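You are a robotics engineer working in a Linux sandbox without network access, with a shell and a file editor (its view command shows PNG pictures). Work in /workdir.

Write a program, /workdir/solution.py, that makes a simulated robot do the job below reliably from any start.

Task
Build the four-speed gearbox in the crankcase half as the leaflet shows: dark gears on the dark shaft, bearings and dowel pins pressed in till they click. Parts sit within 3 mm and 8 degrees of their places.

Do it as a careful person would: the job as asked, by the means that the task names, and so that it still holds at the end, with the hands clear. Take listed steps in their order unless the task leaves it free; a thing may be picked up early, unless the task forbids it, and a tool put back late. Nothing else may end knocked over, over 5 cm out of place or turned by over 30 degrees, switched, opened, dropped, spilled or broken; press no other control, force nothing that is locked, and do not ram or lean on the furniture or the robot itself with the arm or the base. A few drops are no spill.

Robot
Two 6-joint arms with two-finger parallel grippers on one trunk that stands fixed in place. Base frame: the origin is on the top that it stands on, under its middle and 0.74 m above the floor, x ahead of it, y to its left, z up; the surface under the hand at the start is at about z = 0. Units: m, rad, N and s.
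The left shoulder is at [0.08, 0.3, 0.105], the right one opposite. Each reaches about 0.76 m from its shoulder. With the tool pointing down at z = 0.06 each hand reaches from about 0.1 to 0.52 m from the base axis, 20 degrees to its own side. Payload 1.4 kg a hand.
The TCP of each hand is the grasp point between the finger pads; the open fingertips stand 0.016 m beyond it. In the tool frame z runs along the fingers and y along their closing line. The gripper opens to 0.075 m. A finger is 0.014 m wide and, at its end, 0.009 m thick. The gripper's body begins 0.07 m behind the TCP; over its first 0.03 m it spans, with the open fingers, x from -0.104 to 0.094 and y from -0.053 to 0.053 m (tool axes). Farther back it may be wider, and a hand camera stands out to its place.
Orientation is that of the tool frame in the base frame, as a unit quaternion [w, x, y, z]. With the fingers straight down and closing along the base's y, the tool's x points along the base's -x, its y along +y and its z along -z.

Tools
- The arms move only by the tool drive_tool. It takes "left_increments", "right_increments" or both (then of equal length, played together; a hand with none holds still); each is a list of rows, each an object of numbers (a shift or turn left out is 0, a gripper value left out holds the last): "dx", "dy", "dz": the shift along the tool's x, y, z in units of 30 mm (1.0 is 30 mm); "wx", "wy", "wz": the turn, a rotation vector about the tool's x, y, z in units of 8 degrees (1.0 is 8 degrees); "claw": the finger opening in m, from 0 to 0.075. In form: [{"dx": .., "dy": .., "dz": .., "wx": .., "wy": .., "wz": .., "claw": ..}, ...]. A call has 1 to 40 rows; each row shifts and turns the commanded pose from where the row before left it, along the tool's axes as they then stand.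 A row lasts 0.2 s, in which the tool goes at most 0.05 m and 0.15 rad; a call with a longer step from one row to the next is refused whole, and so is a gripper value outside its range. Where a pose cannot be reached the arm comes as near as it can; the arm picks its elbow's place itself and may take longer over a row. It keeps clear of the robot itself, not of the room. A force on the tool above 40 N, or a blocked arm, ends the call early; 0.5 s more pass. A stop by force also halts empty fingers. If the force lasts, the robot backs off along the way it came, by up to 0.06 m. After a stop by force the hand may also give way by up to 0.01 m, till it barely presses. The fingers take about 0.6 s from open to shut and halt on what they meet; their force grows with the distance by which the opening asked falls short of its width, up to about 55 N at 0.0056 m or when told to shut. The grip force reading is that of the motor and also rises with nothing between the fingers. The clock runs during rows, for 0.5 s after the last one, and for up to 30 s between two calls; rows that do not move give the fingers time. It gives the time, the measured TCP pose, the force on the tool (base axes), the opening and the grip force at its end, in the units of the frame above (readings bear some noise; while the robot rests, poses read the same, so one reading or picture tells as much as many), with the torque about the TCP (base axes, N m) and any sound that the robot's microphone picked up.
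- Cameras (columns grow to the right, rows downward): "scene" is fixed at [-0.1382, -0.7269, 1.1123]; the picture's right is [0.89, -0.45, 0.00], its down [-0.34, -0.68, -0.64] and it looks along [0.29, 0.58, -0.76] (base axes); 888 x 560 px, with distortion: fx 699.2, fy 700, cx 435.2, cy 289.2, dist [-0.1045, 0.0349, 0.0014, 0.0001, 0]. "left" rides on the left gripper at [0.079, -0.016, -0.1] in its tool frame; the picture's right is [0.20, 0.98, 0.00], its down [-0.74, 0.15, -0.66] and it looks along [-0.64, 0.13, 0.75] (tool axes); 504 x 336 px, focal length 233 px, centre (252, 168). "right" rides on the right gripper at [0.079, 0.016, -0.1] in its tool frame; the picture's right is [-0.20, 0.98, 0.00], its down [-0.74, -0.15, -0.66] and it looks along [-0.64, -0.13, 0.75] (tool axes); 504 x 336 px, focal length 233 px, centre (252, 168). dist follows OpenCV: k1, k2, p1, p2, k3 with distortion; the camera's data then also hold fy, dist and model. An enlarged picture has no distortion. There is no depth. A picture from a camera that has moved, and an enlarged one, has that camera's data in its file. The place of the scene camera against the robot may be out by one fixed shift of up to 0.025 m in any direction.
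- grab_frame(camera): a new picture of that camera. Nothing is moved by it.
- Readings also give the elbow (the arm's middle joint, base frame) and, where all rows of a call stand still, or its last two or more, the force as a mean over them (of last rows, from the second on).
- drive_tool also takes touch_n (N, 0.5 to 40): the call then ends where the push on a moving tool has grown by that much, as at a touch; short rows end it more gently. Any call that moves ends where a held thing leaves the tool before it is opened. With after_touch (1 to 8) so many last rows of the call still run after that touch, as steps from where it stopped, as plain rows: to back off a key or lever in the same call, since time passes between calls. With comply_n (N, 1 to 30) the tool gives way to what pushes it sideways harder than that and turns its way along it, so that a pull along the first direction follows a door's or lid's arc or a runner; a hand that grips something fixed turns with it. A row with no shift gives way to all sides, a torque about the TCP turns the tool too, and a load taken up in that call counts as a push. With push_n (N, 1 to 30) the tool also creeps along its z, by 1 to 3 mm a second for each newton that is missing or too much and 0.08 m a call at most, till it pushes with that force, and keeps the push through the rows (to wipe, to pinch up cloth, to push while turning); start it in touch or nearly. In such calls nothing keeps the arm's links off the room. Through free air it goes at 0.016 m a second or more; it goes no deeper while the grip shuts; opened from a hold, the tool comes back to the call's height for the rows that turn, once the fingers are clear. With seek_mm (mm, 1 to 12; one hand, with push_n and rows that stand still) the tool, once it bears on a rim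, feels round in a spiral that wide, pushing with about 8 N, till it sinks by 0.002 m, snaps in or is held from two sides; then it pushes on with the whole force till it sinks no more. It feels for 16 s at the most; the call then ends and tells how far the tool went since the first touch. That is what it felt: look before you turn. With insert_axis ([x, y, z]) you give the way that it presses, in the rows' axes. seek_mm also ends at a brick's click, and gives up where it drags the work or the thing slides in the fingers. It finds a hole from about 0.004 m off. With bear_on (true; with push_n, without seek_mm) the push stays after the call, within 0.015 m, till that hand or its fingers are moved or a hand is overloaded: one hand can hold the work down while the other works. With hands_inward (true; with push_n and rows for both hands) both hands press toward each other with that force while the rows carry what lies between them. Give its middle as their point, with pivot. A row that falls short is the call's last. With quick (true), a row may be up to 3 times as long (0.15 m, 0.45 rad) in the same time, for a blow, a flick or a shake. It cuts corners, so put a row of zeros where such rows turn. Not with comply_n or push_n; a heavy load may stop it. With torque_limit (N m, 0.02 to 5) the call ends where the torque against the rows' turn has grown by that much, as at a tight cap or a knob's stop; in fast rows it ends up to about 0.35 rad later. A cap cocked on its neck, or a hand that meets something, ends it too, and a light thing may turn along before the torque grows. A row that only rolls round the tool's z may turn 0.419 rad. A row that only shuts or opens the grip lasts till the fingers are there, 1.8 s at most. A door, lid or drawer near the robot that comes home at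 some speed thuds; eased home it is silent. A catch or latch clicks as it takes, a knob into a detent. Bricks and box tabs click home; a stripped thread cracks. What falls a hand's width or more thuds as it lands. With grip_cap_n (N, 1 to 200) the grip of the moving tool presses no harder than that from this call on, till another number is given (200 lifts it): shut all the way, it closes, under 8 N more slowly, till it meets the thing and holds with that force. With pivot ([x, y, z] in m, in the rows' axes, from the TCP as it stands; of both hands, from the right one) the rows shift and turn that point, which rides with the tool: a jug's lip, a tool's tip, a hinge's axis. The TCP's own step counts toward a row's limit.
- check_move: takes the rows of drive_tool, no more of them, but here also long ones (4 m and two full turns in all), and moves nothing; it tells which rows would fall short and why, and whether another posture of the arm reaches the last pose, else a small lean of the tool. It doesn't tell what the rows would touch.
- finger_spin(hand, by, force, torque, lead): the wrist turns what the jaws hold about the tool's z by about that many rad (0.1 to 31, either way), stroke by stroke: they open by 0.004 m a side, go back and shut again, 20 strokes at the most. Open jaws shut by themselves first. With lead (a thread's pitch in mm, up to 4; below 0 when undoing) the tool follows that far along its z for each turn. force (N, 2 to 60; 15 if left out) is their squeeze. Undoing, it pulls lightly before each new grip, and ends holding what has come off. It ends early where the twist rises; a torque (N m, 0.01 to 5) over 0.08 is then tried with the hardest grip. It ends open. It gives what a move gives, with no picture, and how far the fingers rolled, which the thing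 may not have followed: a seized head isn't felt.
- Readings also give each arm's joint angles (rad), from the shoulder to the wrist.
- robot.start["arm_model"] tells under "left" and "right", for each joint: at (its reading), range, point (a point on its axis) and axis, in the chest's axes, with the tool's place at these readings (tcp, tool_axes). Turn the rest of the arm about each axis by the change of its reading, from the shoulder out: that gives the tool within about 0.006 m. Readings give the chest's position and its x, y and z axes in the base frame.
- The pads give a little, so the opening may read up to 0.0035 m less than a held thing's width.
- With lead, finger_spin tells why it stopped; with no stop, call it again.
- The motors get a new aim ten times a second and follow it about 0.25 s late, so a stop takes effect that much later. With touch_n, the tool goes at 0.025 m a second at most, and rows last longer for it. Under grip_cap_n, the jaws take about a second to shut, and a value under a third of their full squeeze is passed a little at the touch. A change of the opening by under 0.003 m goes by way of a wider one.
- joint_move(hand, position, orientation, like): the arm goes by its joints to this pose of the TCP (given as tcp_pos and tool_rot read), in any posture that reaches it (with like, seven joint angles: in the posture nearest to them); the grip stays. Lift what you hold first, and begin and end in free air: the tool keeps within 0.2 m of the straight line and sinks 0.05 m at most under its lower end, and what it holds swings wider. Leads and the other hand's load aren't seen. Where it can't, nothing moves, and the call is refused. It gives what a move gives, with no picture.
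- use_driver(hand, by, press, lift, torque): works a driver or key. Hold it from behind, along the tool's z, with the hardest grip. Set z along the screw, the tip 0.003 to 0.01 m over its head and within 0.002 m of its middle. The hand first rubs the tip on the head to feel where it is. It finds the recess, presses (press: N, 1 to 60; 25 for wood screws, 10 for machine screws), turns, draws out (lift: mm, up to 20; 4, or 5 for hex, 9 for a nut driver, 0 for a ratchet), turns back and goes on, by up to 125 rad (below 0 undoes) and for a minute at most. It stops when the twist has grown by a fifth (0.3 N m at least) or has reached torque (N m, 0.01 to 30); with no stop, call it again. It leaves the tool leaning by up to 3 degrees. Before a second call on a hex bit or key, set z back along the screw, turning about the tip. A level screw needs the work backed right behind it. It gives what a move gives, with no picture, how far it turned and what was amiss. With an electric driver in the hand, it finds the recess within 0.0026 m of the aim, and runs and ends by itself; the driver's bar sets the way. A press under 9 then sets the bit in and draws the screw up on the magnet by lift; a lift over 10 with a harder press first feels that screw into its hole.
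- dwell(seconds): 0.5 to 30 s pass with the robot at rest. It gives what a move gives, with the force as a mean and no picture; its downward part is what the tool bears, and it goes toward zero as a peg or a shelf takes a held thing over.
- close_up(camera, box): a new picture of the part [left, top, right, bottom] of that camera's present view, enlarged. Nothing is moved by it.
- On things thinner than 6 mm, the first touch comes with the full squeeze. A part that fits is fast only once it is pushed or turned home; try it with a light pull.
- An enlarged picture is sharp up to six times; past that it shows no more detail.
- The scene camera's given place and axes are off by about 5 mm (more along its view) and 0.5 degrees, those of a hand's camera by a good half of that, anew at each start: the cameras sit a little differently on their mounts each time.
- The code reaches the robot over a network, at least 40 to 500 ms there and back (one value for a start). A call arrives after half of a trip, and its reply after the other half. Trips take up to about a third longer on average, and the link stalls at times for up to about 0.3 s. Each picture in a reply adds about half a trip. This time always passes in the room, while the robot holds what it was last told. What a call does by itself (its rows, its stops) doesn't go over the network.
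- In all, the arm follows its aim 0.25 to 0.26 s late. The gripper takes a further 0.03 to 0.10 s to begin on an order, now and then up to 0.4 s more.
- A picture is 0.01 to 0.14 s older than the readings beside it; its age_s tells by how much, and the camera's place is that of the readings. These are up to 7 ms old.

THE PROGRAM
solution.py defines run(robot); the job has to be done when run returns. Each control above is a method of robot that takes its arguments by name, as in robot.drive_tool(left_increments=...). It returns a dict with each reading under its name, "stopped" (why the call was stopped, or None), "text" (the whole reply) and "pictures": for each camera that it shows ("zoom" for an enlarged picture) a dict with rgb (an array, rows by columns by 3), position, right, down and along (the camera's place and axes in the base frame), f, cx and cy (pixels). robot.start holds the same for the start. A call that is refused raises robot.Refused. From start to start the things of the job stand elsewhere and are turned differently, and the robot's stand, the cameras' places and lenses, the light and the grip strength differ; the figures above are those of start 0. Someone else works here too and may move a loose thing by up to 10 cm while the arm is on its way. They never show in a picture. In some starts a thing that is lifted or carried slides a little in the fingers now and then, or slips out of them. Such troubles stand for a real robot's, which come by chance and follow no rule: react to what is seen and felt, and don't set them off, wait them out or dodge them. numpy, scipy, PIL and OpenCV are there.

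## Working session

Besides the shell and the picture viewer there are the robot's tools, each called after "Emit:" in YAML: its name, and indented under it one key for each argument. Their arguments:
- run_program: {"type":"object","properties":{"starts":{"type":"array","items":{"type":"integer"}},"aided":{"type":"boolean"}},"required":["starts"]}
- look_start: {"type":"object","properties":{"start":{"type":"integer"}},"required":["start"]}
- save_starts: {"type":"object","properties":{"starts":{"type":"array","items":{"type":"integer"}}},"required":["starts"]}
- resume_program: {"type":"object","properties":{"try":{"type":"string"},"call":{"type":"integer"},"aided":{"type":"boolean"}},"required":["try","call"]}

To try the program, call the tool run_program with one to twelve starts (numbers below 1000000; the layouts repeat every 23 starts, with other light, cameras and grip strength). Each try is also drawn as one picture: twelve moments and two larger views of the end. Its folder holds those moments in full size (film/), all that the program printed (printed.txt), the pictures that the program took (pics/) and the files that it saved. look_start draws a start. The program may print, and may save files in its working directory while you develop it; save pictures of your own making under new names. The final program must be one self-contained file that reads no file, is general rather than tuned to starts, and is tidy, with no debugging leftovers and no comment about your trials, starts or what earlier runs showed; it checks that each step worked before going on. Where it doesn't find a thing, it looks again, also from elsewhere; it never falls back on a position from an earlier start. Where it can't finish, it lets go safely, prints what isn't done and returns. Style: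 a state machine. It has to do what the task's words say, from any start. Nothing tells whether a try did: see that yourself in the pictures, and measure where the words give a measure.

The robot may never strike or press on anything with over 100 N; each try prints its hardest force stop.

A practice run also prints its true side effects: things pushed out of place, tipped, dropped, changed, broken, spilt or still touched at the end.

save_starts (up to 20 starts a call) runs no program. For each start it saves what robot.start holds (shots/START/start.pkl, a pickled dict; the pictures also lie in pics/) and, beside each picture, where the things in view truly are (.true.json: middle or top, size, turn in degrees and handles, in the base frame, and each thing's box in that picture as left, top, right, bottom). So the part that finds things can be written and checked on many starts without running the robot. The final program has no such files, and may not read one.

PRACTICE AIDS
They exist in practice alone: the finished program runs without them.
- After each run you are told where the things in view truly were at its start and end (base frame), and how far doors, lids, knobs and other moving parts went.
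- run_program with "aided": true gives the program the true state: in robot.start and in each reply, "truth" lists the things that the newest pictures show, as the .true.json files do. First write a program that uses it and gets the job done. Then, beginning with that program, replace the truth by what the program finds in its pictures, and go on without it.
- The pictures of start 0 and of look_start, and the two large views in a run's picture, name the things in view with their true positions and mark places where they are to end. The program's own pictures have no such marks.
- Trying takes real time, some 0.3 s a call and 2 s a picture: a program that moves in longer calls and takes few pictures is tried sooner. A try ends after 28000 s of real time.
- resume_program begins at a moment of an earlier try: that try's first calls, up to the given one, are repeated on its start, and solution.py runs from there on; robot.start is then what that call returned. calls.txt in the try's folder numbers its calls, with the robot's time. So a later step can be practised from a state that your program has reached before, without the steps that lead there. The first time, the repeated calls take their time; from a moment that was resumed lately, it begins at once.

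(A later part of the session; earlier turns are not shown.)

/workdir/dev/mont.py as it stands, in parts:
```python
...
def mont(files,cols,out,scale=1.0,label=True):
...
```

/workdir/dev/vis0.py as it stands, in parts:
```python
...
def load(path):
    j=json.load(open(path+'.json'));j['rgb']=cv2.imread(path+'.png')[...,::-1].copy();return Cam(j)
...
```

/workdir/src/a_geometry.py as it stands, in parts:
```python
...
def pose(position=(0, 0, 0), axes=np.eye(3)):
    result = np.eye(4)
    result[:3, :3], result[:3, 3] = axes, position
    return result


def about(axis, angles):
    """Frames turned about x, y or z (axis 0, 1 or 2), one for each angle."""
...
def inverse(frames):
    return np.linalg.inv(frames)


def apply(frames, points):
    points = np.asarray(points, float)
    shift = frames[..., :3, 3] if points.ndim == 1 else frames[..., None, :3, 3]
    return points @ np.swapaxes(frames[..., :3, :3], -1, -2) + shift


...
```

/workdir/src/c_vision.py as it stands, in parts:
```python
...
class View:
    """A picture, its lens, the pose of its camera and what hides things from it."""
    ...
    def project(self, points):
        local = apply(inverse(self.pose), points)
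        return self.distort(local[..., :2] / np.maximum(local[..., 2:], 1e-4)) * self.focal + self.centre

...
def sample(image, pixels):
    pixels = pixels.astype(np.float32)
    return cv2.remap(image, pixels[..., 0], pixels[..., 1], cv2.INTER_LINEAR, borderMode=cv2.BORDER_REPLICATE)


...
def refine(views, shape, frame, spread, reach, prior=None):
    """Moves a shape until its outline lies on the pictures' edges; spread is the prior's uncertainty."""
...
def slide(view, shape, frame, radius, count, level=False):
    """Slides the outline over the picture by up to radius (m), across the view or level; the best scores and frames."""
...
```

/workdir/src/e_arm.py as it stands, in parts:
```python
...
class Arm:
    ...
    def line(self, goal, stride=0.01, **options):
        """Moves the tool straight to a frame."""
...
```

View /workdir/start0/pics/000_scene.png

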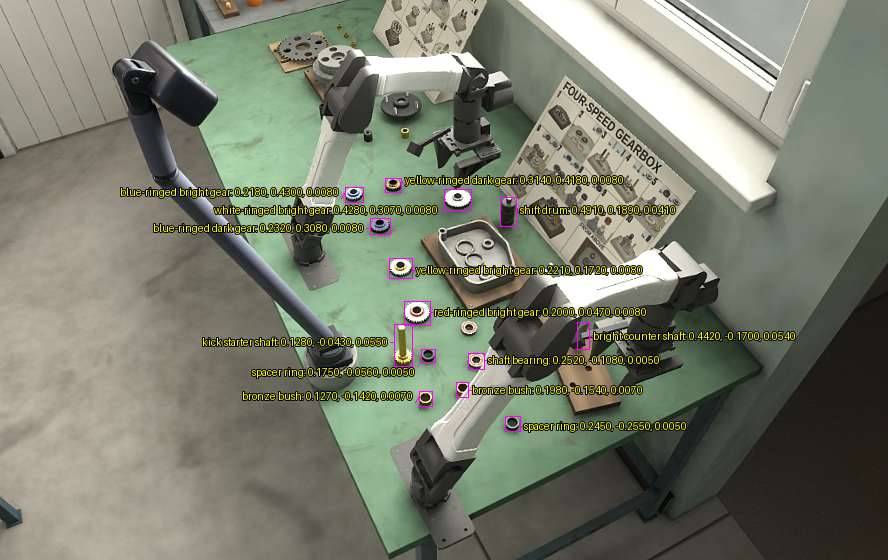

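View /workdir/dev/leaflet.png

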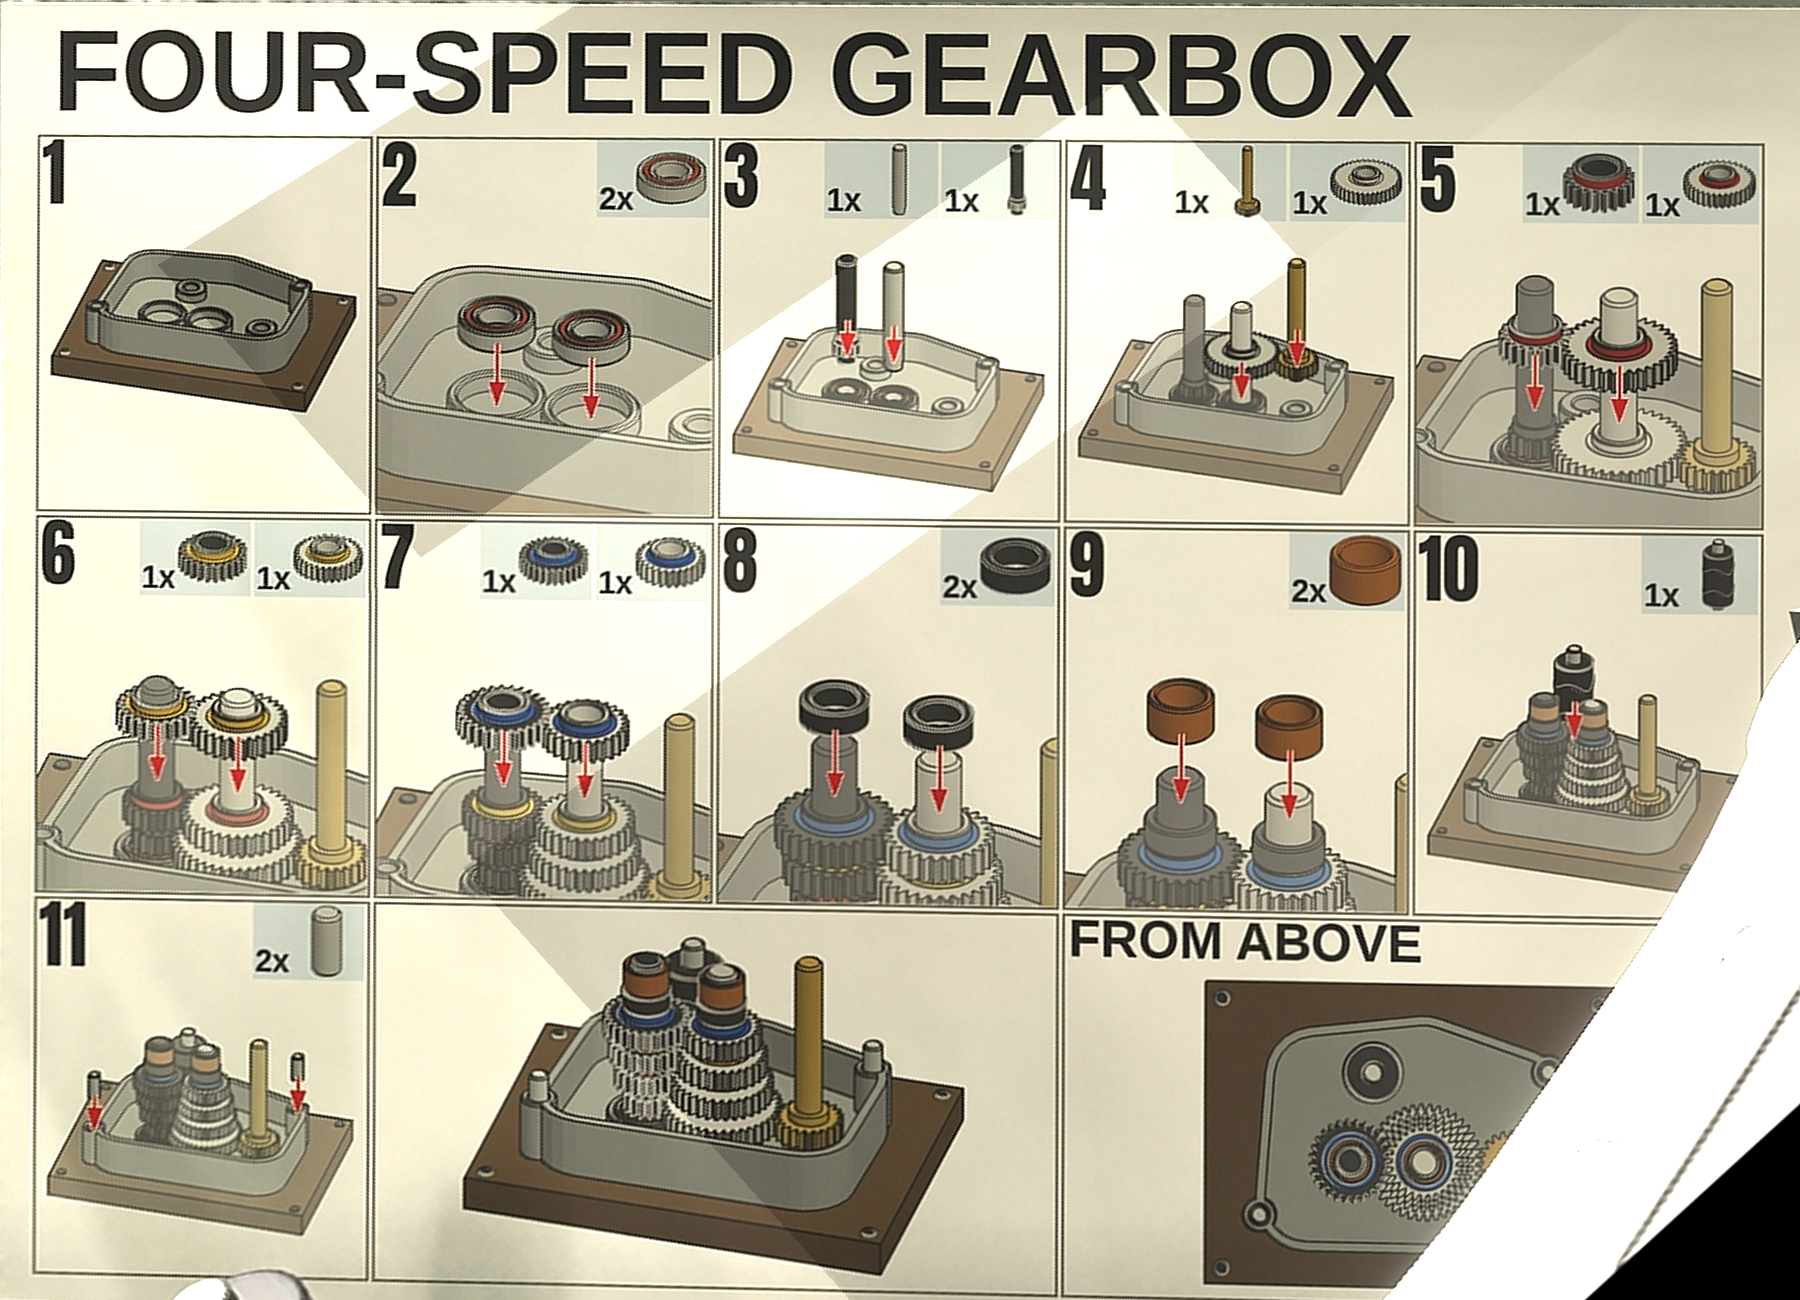

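```bash
cd /workdir && cat dev/mont.py dev/lib0.py dev/e3.py && ls runs/005_start0/pics | head -80 && cat runs/005_start0/calls.txt | head -20
```

```text
import sys,cv2,numpy as np
def mont(files,cols,out,scale=1.0,label=True):
    ims=[]
    for f in files:
        im=cv2.imread(f) if isinstance(f,str) else f
        if ims: im=cv2.resize(im,ims[0].shape[1::-1],interpolation=cv2.INTER_AREA)
        elif scale!=1: im=cv2.resize(im,None,fx=scale,fy=scale,interpolation=cv2.INTER_AREA if scale<1 else cv2.INTER_CUBIC)
        if label and isinstance(f,str): cv2.putText(im,f.split('/')[-1][:-4],(3,12),0,.45,(0,255,255),1)
        ims.append(im)
    while len(ims)%cols: ims.append(np.zeros_like(ims[0]))
    cv2.imwrite(out,np.vstack([np.hstack(ims[i:i+cols]) for i in range(0,len(ims),cols)]))
if __name__=='__main__': mont(sys.argv[4:],int(sys.argv[2]),sys.argv[1],float(sys.argv[3]))
import numpy as np, pickle, time
from scipy.spatial.transform import Rotation as Rot
np.set_printoptions(precision=4,suppress=True,linewidth=170)
def q2R(q): return Rot.from_quat([q[1],q[2],q[3],q[0]]).as_matrix()
def R2q(R):
    q=Rot.from_matrix(R).as_quat(); return [float(q[3]),float(q[0]),float(q[1]),float(q[2])]
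def rv(v): return Rot.from_rotvec(v).as_matrix()
def lg(R): return Rot.from_matrix(R).as_rotvec()
def Rz(a): c,s=np.cos(a),np.sin(a); return np.array([[c,-s,0],[s,c,0],[0,0,1.]])
def Ry(a): c,s=np.cos(a),np.sin(a); return np.array([[c,0,s],[0,1,0],[-s,0,c]])
def Rx(a): c,s=np.cos(a),np.sin(a); return np.array([[1,0,0],[0,c,-s],[0,s,c]])
DOWN=np.diag([-1,1,-1.])
SIDE={'left':1,'right':-1}
LO=np.array([-2.583,-1.535,0.035,-1.535,0.035,-2.059]);HI=np.array([3.019,2.059,3.054,1.535,3.106,2.059])
def fk(h,q):
    s=SIDE[h]
    R=Rz(-s*q[0]);p=np.array([.06,.3*s,.105])+R@[.02,0,0]
    R=R@Ry(q[1]);p=p+R@[0,0,.264]
    R=R@Ry(q[2]-np.pi/2);p=p+R@[.245,0,.06]
    R=R@Ry(q[3]-np.pi/2);p=p+R@[0,0,-.074]
    R=R@Rx(s*(q[4]-np.pi/2))@Rz(s*q[5])@DOWN
    return p+R@[.044,0,.1662],R
def ik(h,p,R):
    s=SIDE[h]
    W=p-R@[.044,0,.1662]-[.06,.3*s,.105]
    yaw=np.arctan2(W[1],W[0]);r=np.hypot(W[0],W[1])-.02
    M=Rz(-yaw)@R@DOWN  # Ry(a)Rx(b)Rz(c)
    b=-np.arcsin(M[1,2]);a=np.arctan2(M[0,2],M[2,2]);c=np.arctan2(M[1,0],M[1,1])
    r+=.074*np.sin(a);z=W[2]+.074*np.cos(a)
    L2=np.hypot(.245,.06);d=np.hypot(r,z)
    ce=(d*d-.264**2-L2**2)/(2*.264*L2)
    if abs(ce)>1: return None
    e=np.arccos(ce)
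    q2=np.arctan2(r,z)-np.arctan2(L2*np.sin(e),.264+L2*ce)
    q3=e+np.arctan2(.06,.245)
    return np.array([-s*yaw,q2,q3,a+np.pi-q2-q3,s*b+np.pi/2,s*c])
def toolR(az,tilt): return Rz(np.radians(az))@Ry(-np.radians(tilt))@DOWN
def Q(r,h): q=r[h+'_joint angles']; return np.array(q[:2]+q[3:])
class Rig:
    def __init__(s,robot):
        s.r=robot;s.last=robot.start;s.log=[]
        s.cmd={h:(np.array(s.last[h+'_tcp_pos']),q2R(s.last[h+'_tool_rot'])) for h in SIDE}
    def call(s,name,tag='',**k):
        r=getattr(s.r,name)(**k)
        if 'time_s' in r: s.last=r
        s.log.append(dict(name=name,tag=tag,args=k,cmd=dict(s.cmd),state={k:v for k,v in s.last.items() if k!='pictures'},truth=r.get('truth'),pics=r['pictures']))
        return r
    def pose(s,h): return np.array(s.last[h+'_tcp_pos']),q2R(s.last[h+'_tool_rot'])
    def rows(s,h,poses):
        p,R=s.cmd[h];out=[]
        for p1,R1 in poses:
            d=R.T@(p1-p)/.03;w=lg(R.T@R1)/np.radians(8)
            out.append(dict(zip(['dx','dy','dz','wx','wy','wz'],map(float,list(d)+list(w)))));p,R=p1,R1
        s.cmd[h]=(p,R);return out
    def goq(s,h,q1,hold=3,claw=None,**k):
        q0=ik(h,*s.cmd[h]);n=1
        while True:
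            P=[fk(h,q0+(q1-q0)*i/n) for i in range(n+1)]
            if all(np.linalg.norm(a[0]-b[0])<.035 and np.linalg.norm(lg(a[1].T@b[1]))<.13 for a,b in zip(P,P[1:])):break
            n+=1
        rows=s.rows(h,P[1:])+[{} for _ in range(hold)]
        if claw is not None: rows[0]['claw']=claw
        for i in range(0,len(rows),40): r=s.call('drive_tool',**{h+'_increments':rows[i:i+40]},**k)
        if r['stopped']: print('STOP',r['stopped'])
        return r
    def go(s,h,p,R,**k):
        q=ik(h,np.array(p,float),R); assert q is not None and (q>LO).all() and (q<HI).all(),(p,q)
        return s.goq(h,q,**k)
    def line(s,h,p1,R1=None,step=.01,hold=2,claw=None,**k):
        p0,R0=s.cmd[h];R1=R0 if R1 is None else R1;w=lg(R0.T@R1);p1=np.array(p1,float)
        n=max(1,int(np.ceil(max(np.linalg.norm(p1-p0)/step,np.linalg.norm(w)/.1))))
        rows=s.rows(h,[(p0+(p1-p0)*i/n,R0@rv(w*i/n)) for i in range(1,n+1)])+[{} for _ in range(hold)]
        if claw is not None: rows[0]['claw']=claw
        return s.call('drive_tool',**{h+'_increments':rows},**k)
    def zoom(s,cam,pt,half,tag=''):
        if cam=='scene': c=s.r.start['pictures']['scene'];W,H=888,560
        else:
            p,R=s.pose(cam);g=SIDE[cam];W,H=504,336
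            c=dict(position=p+R@[.079,-g*.0165,-.1005],right=R@[g*.202,.9794,0],down=R@[-.738,g*.1524,-.657],along=R@[-.6433,g*.1326,.754],f=232.7,cx=252,cy=168)
        d=np.array(pt)-c['position'];z=d@c['along'];u=c['cx']+c['f']*(d@c['right'])/z;v=c['cy']+c['f']*(d@c['down'])/z
        hh=max(c['f']*half/z,H/12);hw=hh*W/H
        u=np.clip(u,hw,W-hw);v=np.clip(v,hh,H-hh)
        return s.call('close_up',tag=tag,camera=cam,box=[int(u-hw),int(v-hh),int(u+hw),int(v+hh)])
    def save(s): pickle.dump(s.log,open('log.pkl','wb'))
import json
def run(robot):
    g=Rig(robot);t0=time.time();out=open('out.txt','w')
    known={}
    def note(r):
        for t in r.get('truth') or []: known[(t['name'],tuple(t['centre']))]=t
    note(robot.start)
    try:
        T=list(known.values());ms=[t for t in T if t['name']=='dark main shaft'][0]['centre']
        Cy=ms[1]+.18
        for k,(ql,qr) in enumerate([(-.5,-.6),(.45,.45)]):
            for h,q1 in (('left',ql),('right',qr)):
                q=ik(h,*g.cmd[h])
                if k==0:
                    p,R=g.cmd[h];g.line(h,p+[0,0,.03],step=.03,hold=0)
                g.goq(h,np.array([q1,-.3,1.1,1.5,np.pi/2,0]),hold=1)
            note(g.call('grab_frame',camera='scene',tag='scene'))
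            for x in (.22,.5):
                for y in (-.28,0,.28):
                    note(g.zoom('scene',[x,Cy+y-.03,0],.17,tag='tile'))
        g.goq('right',np.array([-.6,-.3,1.1,1.5,np.pi/2,0]),hold=1)
        g.goq('left',np.array([-.3,-.3,1.1,1.5,np.pi/2,0]),hold=1)
        seen={}
        for h in SIDE:
            s=SIDE[h]
            for az in ([-80,-45,-10,25] if h=='left' else [80,45,10,-25,-60]):
                for r,t in ((.2,0),(.38,8)):
                    p=np.array([.06,.3*s,.15])+Rz(np.radians(az))@[r,0,0]
                    if not -.4<p[1]-Cy<.4: continue
                    q=ik(h,p,toolR(az,t))
                    while (q>HI-.02).any(): t+=3;q=ik(h,p,toolR(az,t))
                    g.goq(h,q,hold=3)
                    rr=g.call('grab_frame',camera=h,tag='survey');note(rr);c=rr['pictures'][h]
                    for key,tt in list(known.items()):
                        if max(tt['size'])>.12 and 'crank' not in tt['name']: continue
                        d=np.array(tt['centre'])-c['position'];z=d@c['along'];u=252+c['f']*(d@c['right'])/z;v=168+c['f']*(d@c['down'])/z
                        if z>0 and np.linalg.norm(d)<.33 and 40<u<464 and 25<v<(215 if 215<u<290 else 125) and seen.get(key,0)<1:
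                            seen[key]=seen.get(key,0)+1
                            g.zoom(h,tt['centre'],max(tt['size'])*.5+.018,tag=json.dumps(tt))
            g.goq(h,np.array([-.3,-.3,1.1,1.5,np.pi/2,0]),hold=1)
        print(time.time()-t0)
    finally:
        for l in g.log:
            for p in l['pics'].values(): p.pop('rgb',None)
        g.save();json.dump(list(known.values()),open('known.json','w'))
000_left.json
000_left.png
000_right.json
000_right.png
000_scene.json
000_scene.png
006_scene.json
006_scene.png
007_zoom.json
007_zoom.png
008_zoom.json
008_zoom.png
009_zoom.json
009_zoom.png
010_zoom.json
010_zoom.png
011_zoom.json
011_zoom.png
012_zoom.json
012_zoom.png
016_scene.json
016_scene.png
017_zoom.json
017_zoom.png
018_zoom.json
018_zoom.png
019_zoom.json
019_zoom.png
020_zoom.json
020_zoom.png
021_zoom.json
021_zoom.png
022_zoom.json
022_zoom.png
028_left.json
028_left.png
029_zoom.json
029_zoom.png
030_zoom.json
030_zoom.png
032_left.json
032_left.png
033_zoom.json
033_zoom.png
034_zoom.json
034_zoom.png
035_zoom.json
035_zoom.png
037_zoom.json
037_zoom.png
038_zoom.json
038_zoom.png
040_left.json
040_left.png
041_zoom.json
041_zoom.png
044_left.json
044_left.png
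046_left.json
046_left.png
047_zoom.json
047_zoom.png
048_zoom.json
048_zoom.png
049_zoom.json
049_zoom.png
052_left.json
052_left.png
053_zoom.json
053_zoom.png
054_zoom.json
054_zoom.png
057_left.json
057_left.png
059_left.json
059_left.png
060_zoom.json
060_zoom.png
064_right.json
064_right.png
1 0.9 s drive_tool
2 4.1 s drive_tool
3 5.2 s drive_tool
4 8.3 s drive_tool
5 8.6 s grab_frame
6 9.0 s close_up
7 9.6 s close_up
8 10.1 s close_up
9 10.6 s close_up
10 11.0 s close_up
11 11.5 s close_up
12 14.2 s drive_tool
13 17.1 s drive_tool
14 17.4 s grab_frame
15 17.9 s close_up
16 18.4 s close_up
17 18.8 s close_up
18 19.2 s close_up
19 19.7 s close_up
20 20.1 s close_up
```

```bash
cd /workdir && cat > dev/s5.py <<'EOF'
from common import *
def find_case(view):
    anchors=[pose([x,y,0])@about(2,a*DEG) for x in (.28,.44) for y in np.arange(-.56,.4,.16) for a in range(-24,25,6)]
    hits=sorted((h for F in anchors for h in slide(view,CASE,F,.09,2,level=True)),key=lambda h:-h[0])
    return max((refine([view],CASE,F,[.01,.01,.015,.01,.01,.1],2) for _,F in hits[:6]),key=lambda f:f.quality)
ims=[]
for i in range(12):
    s=pickle.load(open(f'shots/{i}/start.pkl','rb'));v=View(s['pictures']['scene']);t=time.time()
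    f=find_case(v);C=pose([*f.frame[:2,3],0])@about(2,np.arctan2(f.frame[1,0],f.frame[0,0]))
    v.pose=C@inverse(f.frame)@v.pose;C0=pose(C[:3,3])
    ds=np.arange(.115,.27,.002)
    g=np.stack(np.meshgrid(ds,np.arange(-.19,.19,.005),[0],indexing='ij'),-1)[:,:,0]
    col=np.log(sample(v.rgb,v.project(apply(C0,g)))+12)
    step=np.linalg.norm(col[4:]-col[:-4],axis=-1);m=np.median(step,1)
    k=np.argmax(m>.5*m.max());k+=np.argmax(m[k:k+5])
    print(i,round(f.quality,2),f.frame[:3,3]*1000,round(np.degrees(np.arctan2(f.frame[1,0],f.frame[0,0])),1),round(time.time()-t,1),round(ds[k+2],3),(m[::2]*10).round().astype(int))
    g=np.stack(np.meshgrid(np.arange(.35,-.35,-.002),np.arange(.45,-.05,-.002)),-1)[...,::-1];P=np.concatenate([g,0*g[...,:1]],-1)
    im=sample(v.rgb,v.project(apply(C0,P)))[...,::-1].astype(np.uint8).copy();r=int((.45-ds[k+2])/.002);cv2.line(im,(65,r),(285,r),(255,0,255),1);ims.append(im)
mont(ims,4,'dev/a.png',1.1)
EOF
python3 dev/s5.py
```

```text
0 0.67 [378.2  122.61   2.77] 0.1 2.1 0.183 [1 1 1 1 1 1 0 0 0 0 0 1 1 2 2 3 8 2 1 2 2 3 2 1 1 1 1 1 1 2 1 1 1 1 1 1 0]
1 0.69 [348.57 113.91   2.76] 0.5 2.0 0.195 [1 1 1 0 0 0 0 0 0 0 0 0 0 1 1 2 2 3 4 9 4 1 2 1 3 4 3 1 2 1 1 1 2 1 2 1 1]
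2 0.67 [ 347.94 -278.59   -0.48] -1.2 2.0 0.155 [0 0 0 0 1 2 3 4 7 9 4 2 2 1 3 1 3 3 1 2 2 2 2 1 1 2 1 1 1 2 1 2 0 1 1 3 5]
3 0.74 [ 372.15 -265.24   -3.75] 0.1 2.0 0.199 [ 1  1  1  1  1  0  0  0  0  0  0  0  0  0  1  1  2  3  4  7 12  2  1  3  1  3  4  3  3  3  2  2  3  2  2  2  1]
4 0.74 [351.06  94.13  13.2 ] 0.0 2.0 0.189 [1 1 0 0 0 0 0 0 0 0 0 0 1 2 3 4 5 7 7 2 2 2 2 3 2 1 1 1 1 1 1 1 1 1 1 1 2]
5 0.76 [352.39  98.56   6.21] -0.1 2.1 0.195 [1 1 1 1 0 0 0 0 0 0 1 1 0 0 1 1 2 3 4 9 3 1 2 1 2 2 1 2 1 1 1 1 1 1 1 2 0]
6 0.74 [ 383.14 -307.18   13.76] 0.1 2.1 0.193 [ 1  1  1  0  0  0  0  0  0  0  0  0  1  1  1  2  3  5  8 10  3  2  4  9  4  4  3  3  2  3  3  2  3  2  2  1  2]
7 0.78 [ 368.84 -307.39    6.94] 0.2 2.2 0.185 [ 1  1  1  1  1  1  1  1  1  1  1  1  1  2  3  5 10 12  1  3  4  6  5  4  3  3  3  3  3  2  2  1  1  1  1  1  1]
8 0.77 [ 347.89 -287.55   -2.59] -0.1 2.5 0.185 [ 1  1  1  1  1  1  1  1  1  1  1  0  1  2  4  5 11 12  2  3  2  6  4  4  3  2  3  2  3  2  3  1  1  2  0  0  1]
9 0.68 [375.87 105.5    0.69] 0.4 2.0 0.189 [1 2 1 1 1 1 1 1 1 1 1 1 1 1 1 1 2 6 8 1 1 2 1 1 1 1 1 2 1 1 1 1 2 1 2 2 1]
10 0.86 [368.18 279.24   1.64] -11.0 1.9 0.205 [0 0 0 0 0 0 0 0 0 0 0 0 0 0 0 0 0 0 0 0 0 0 0 0 0 0 0 0 0 0 0 0 0 0 0 0 0]
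11 0.6 [ 350.8  -385.13    0.73] 0.3 2.0 0.191 [1 1 1 0 0 0 0 0 0 0 0 0 0 1 1 2 2 5 8 2 2 1 1 1 1 1 0 1 0 1 0 2 2 3 1 2 4]
```

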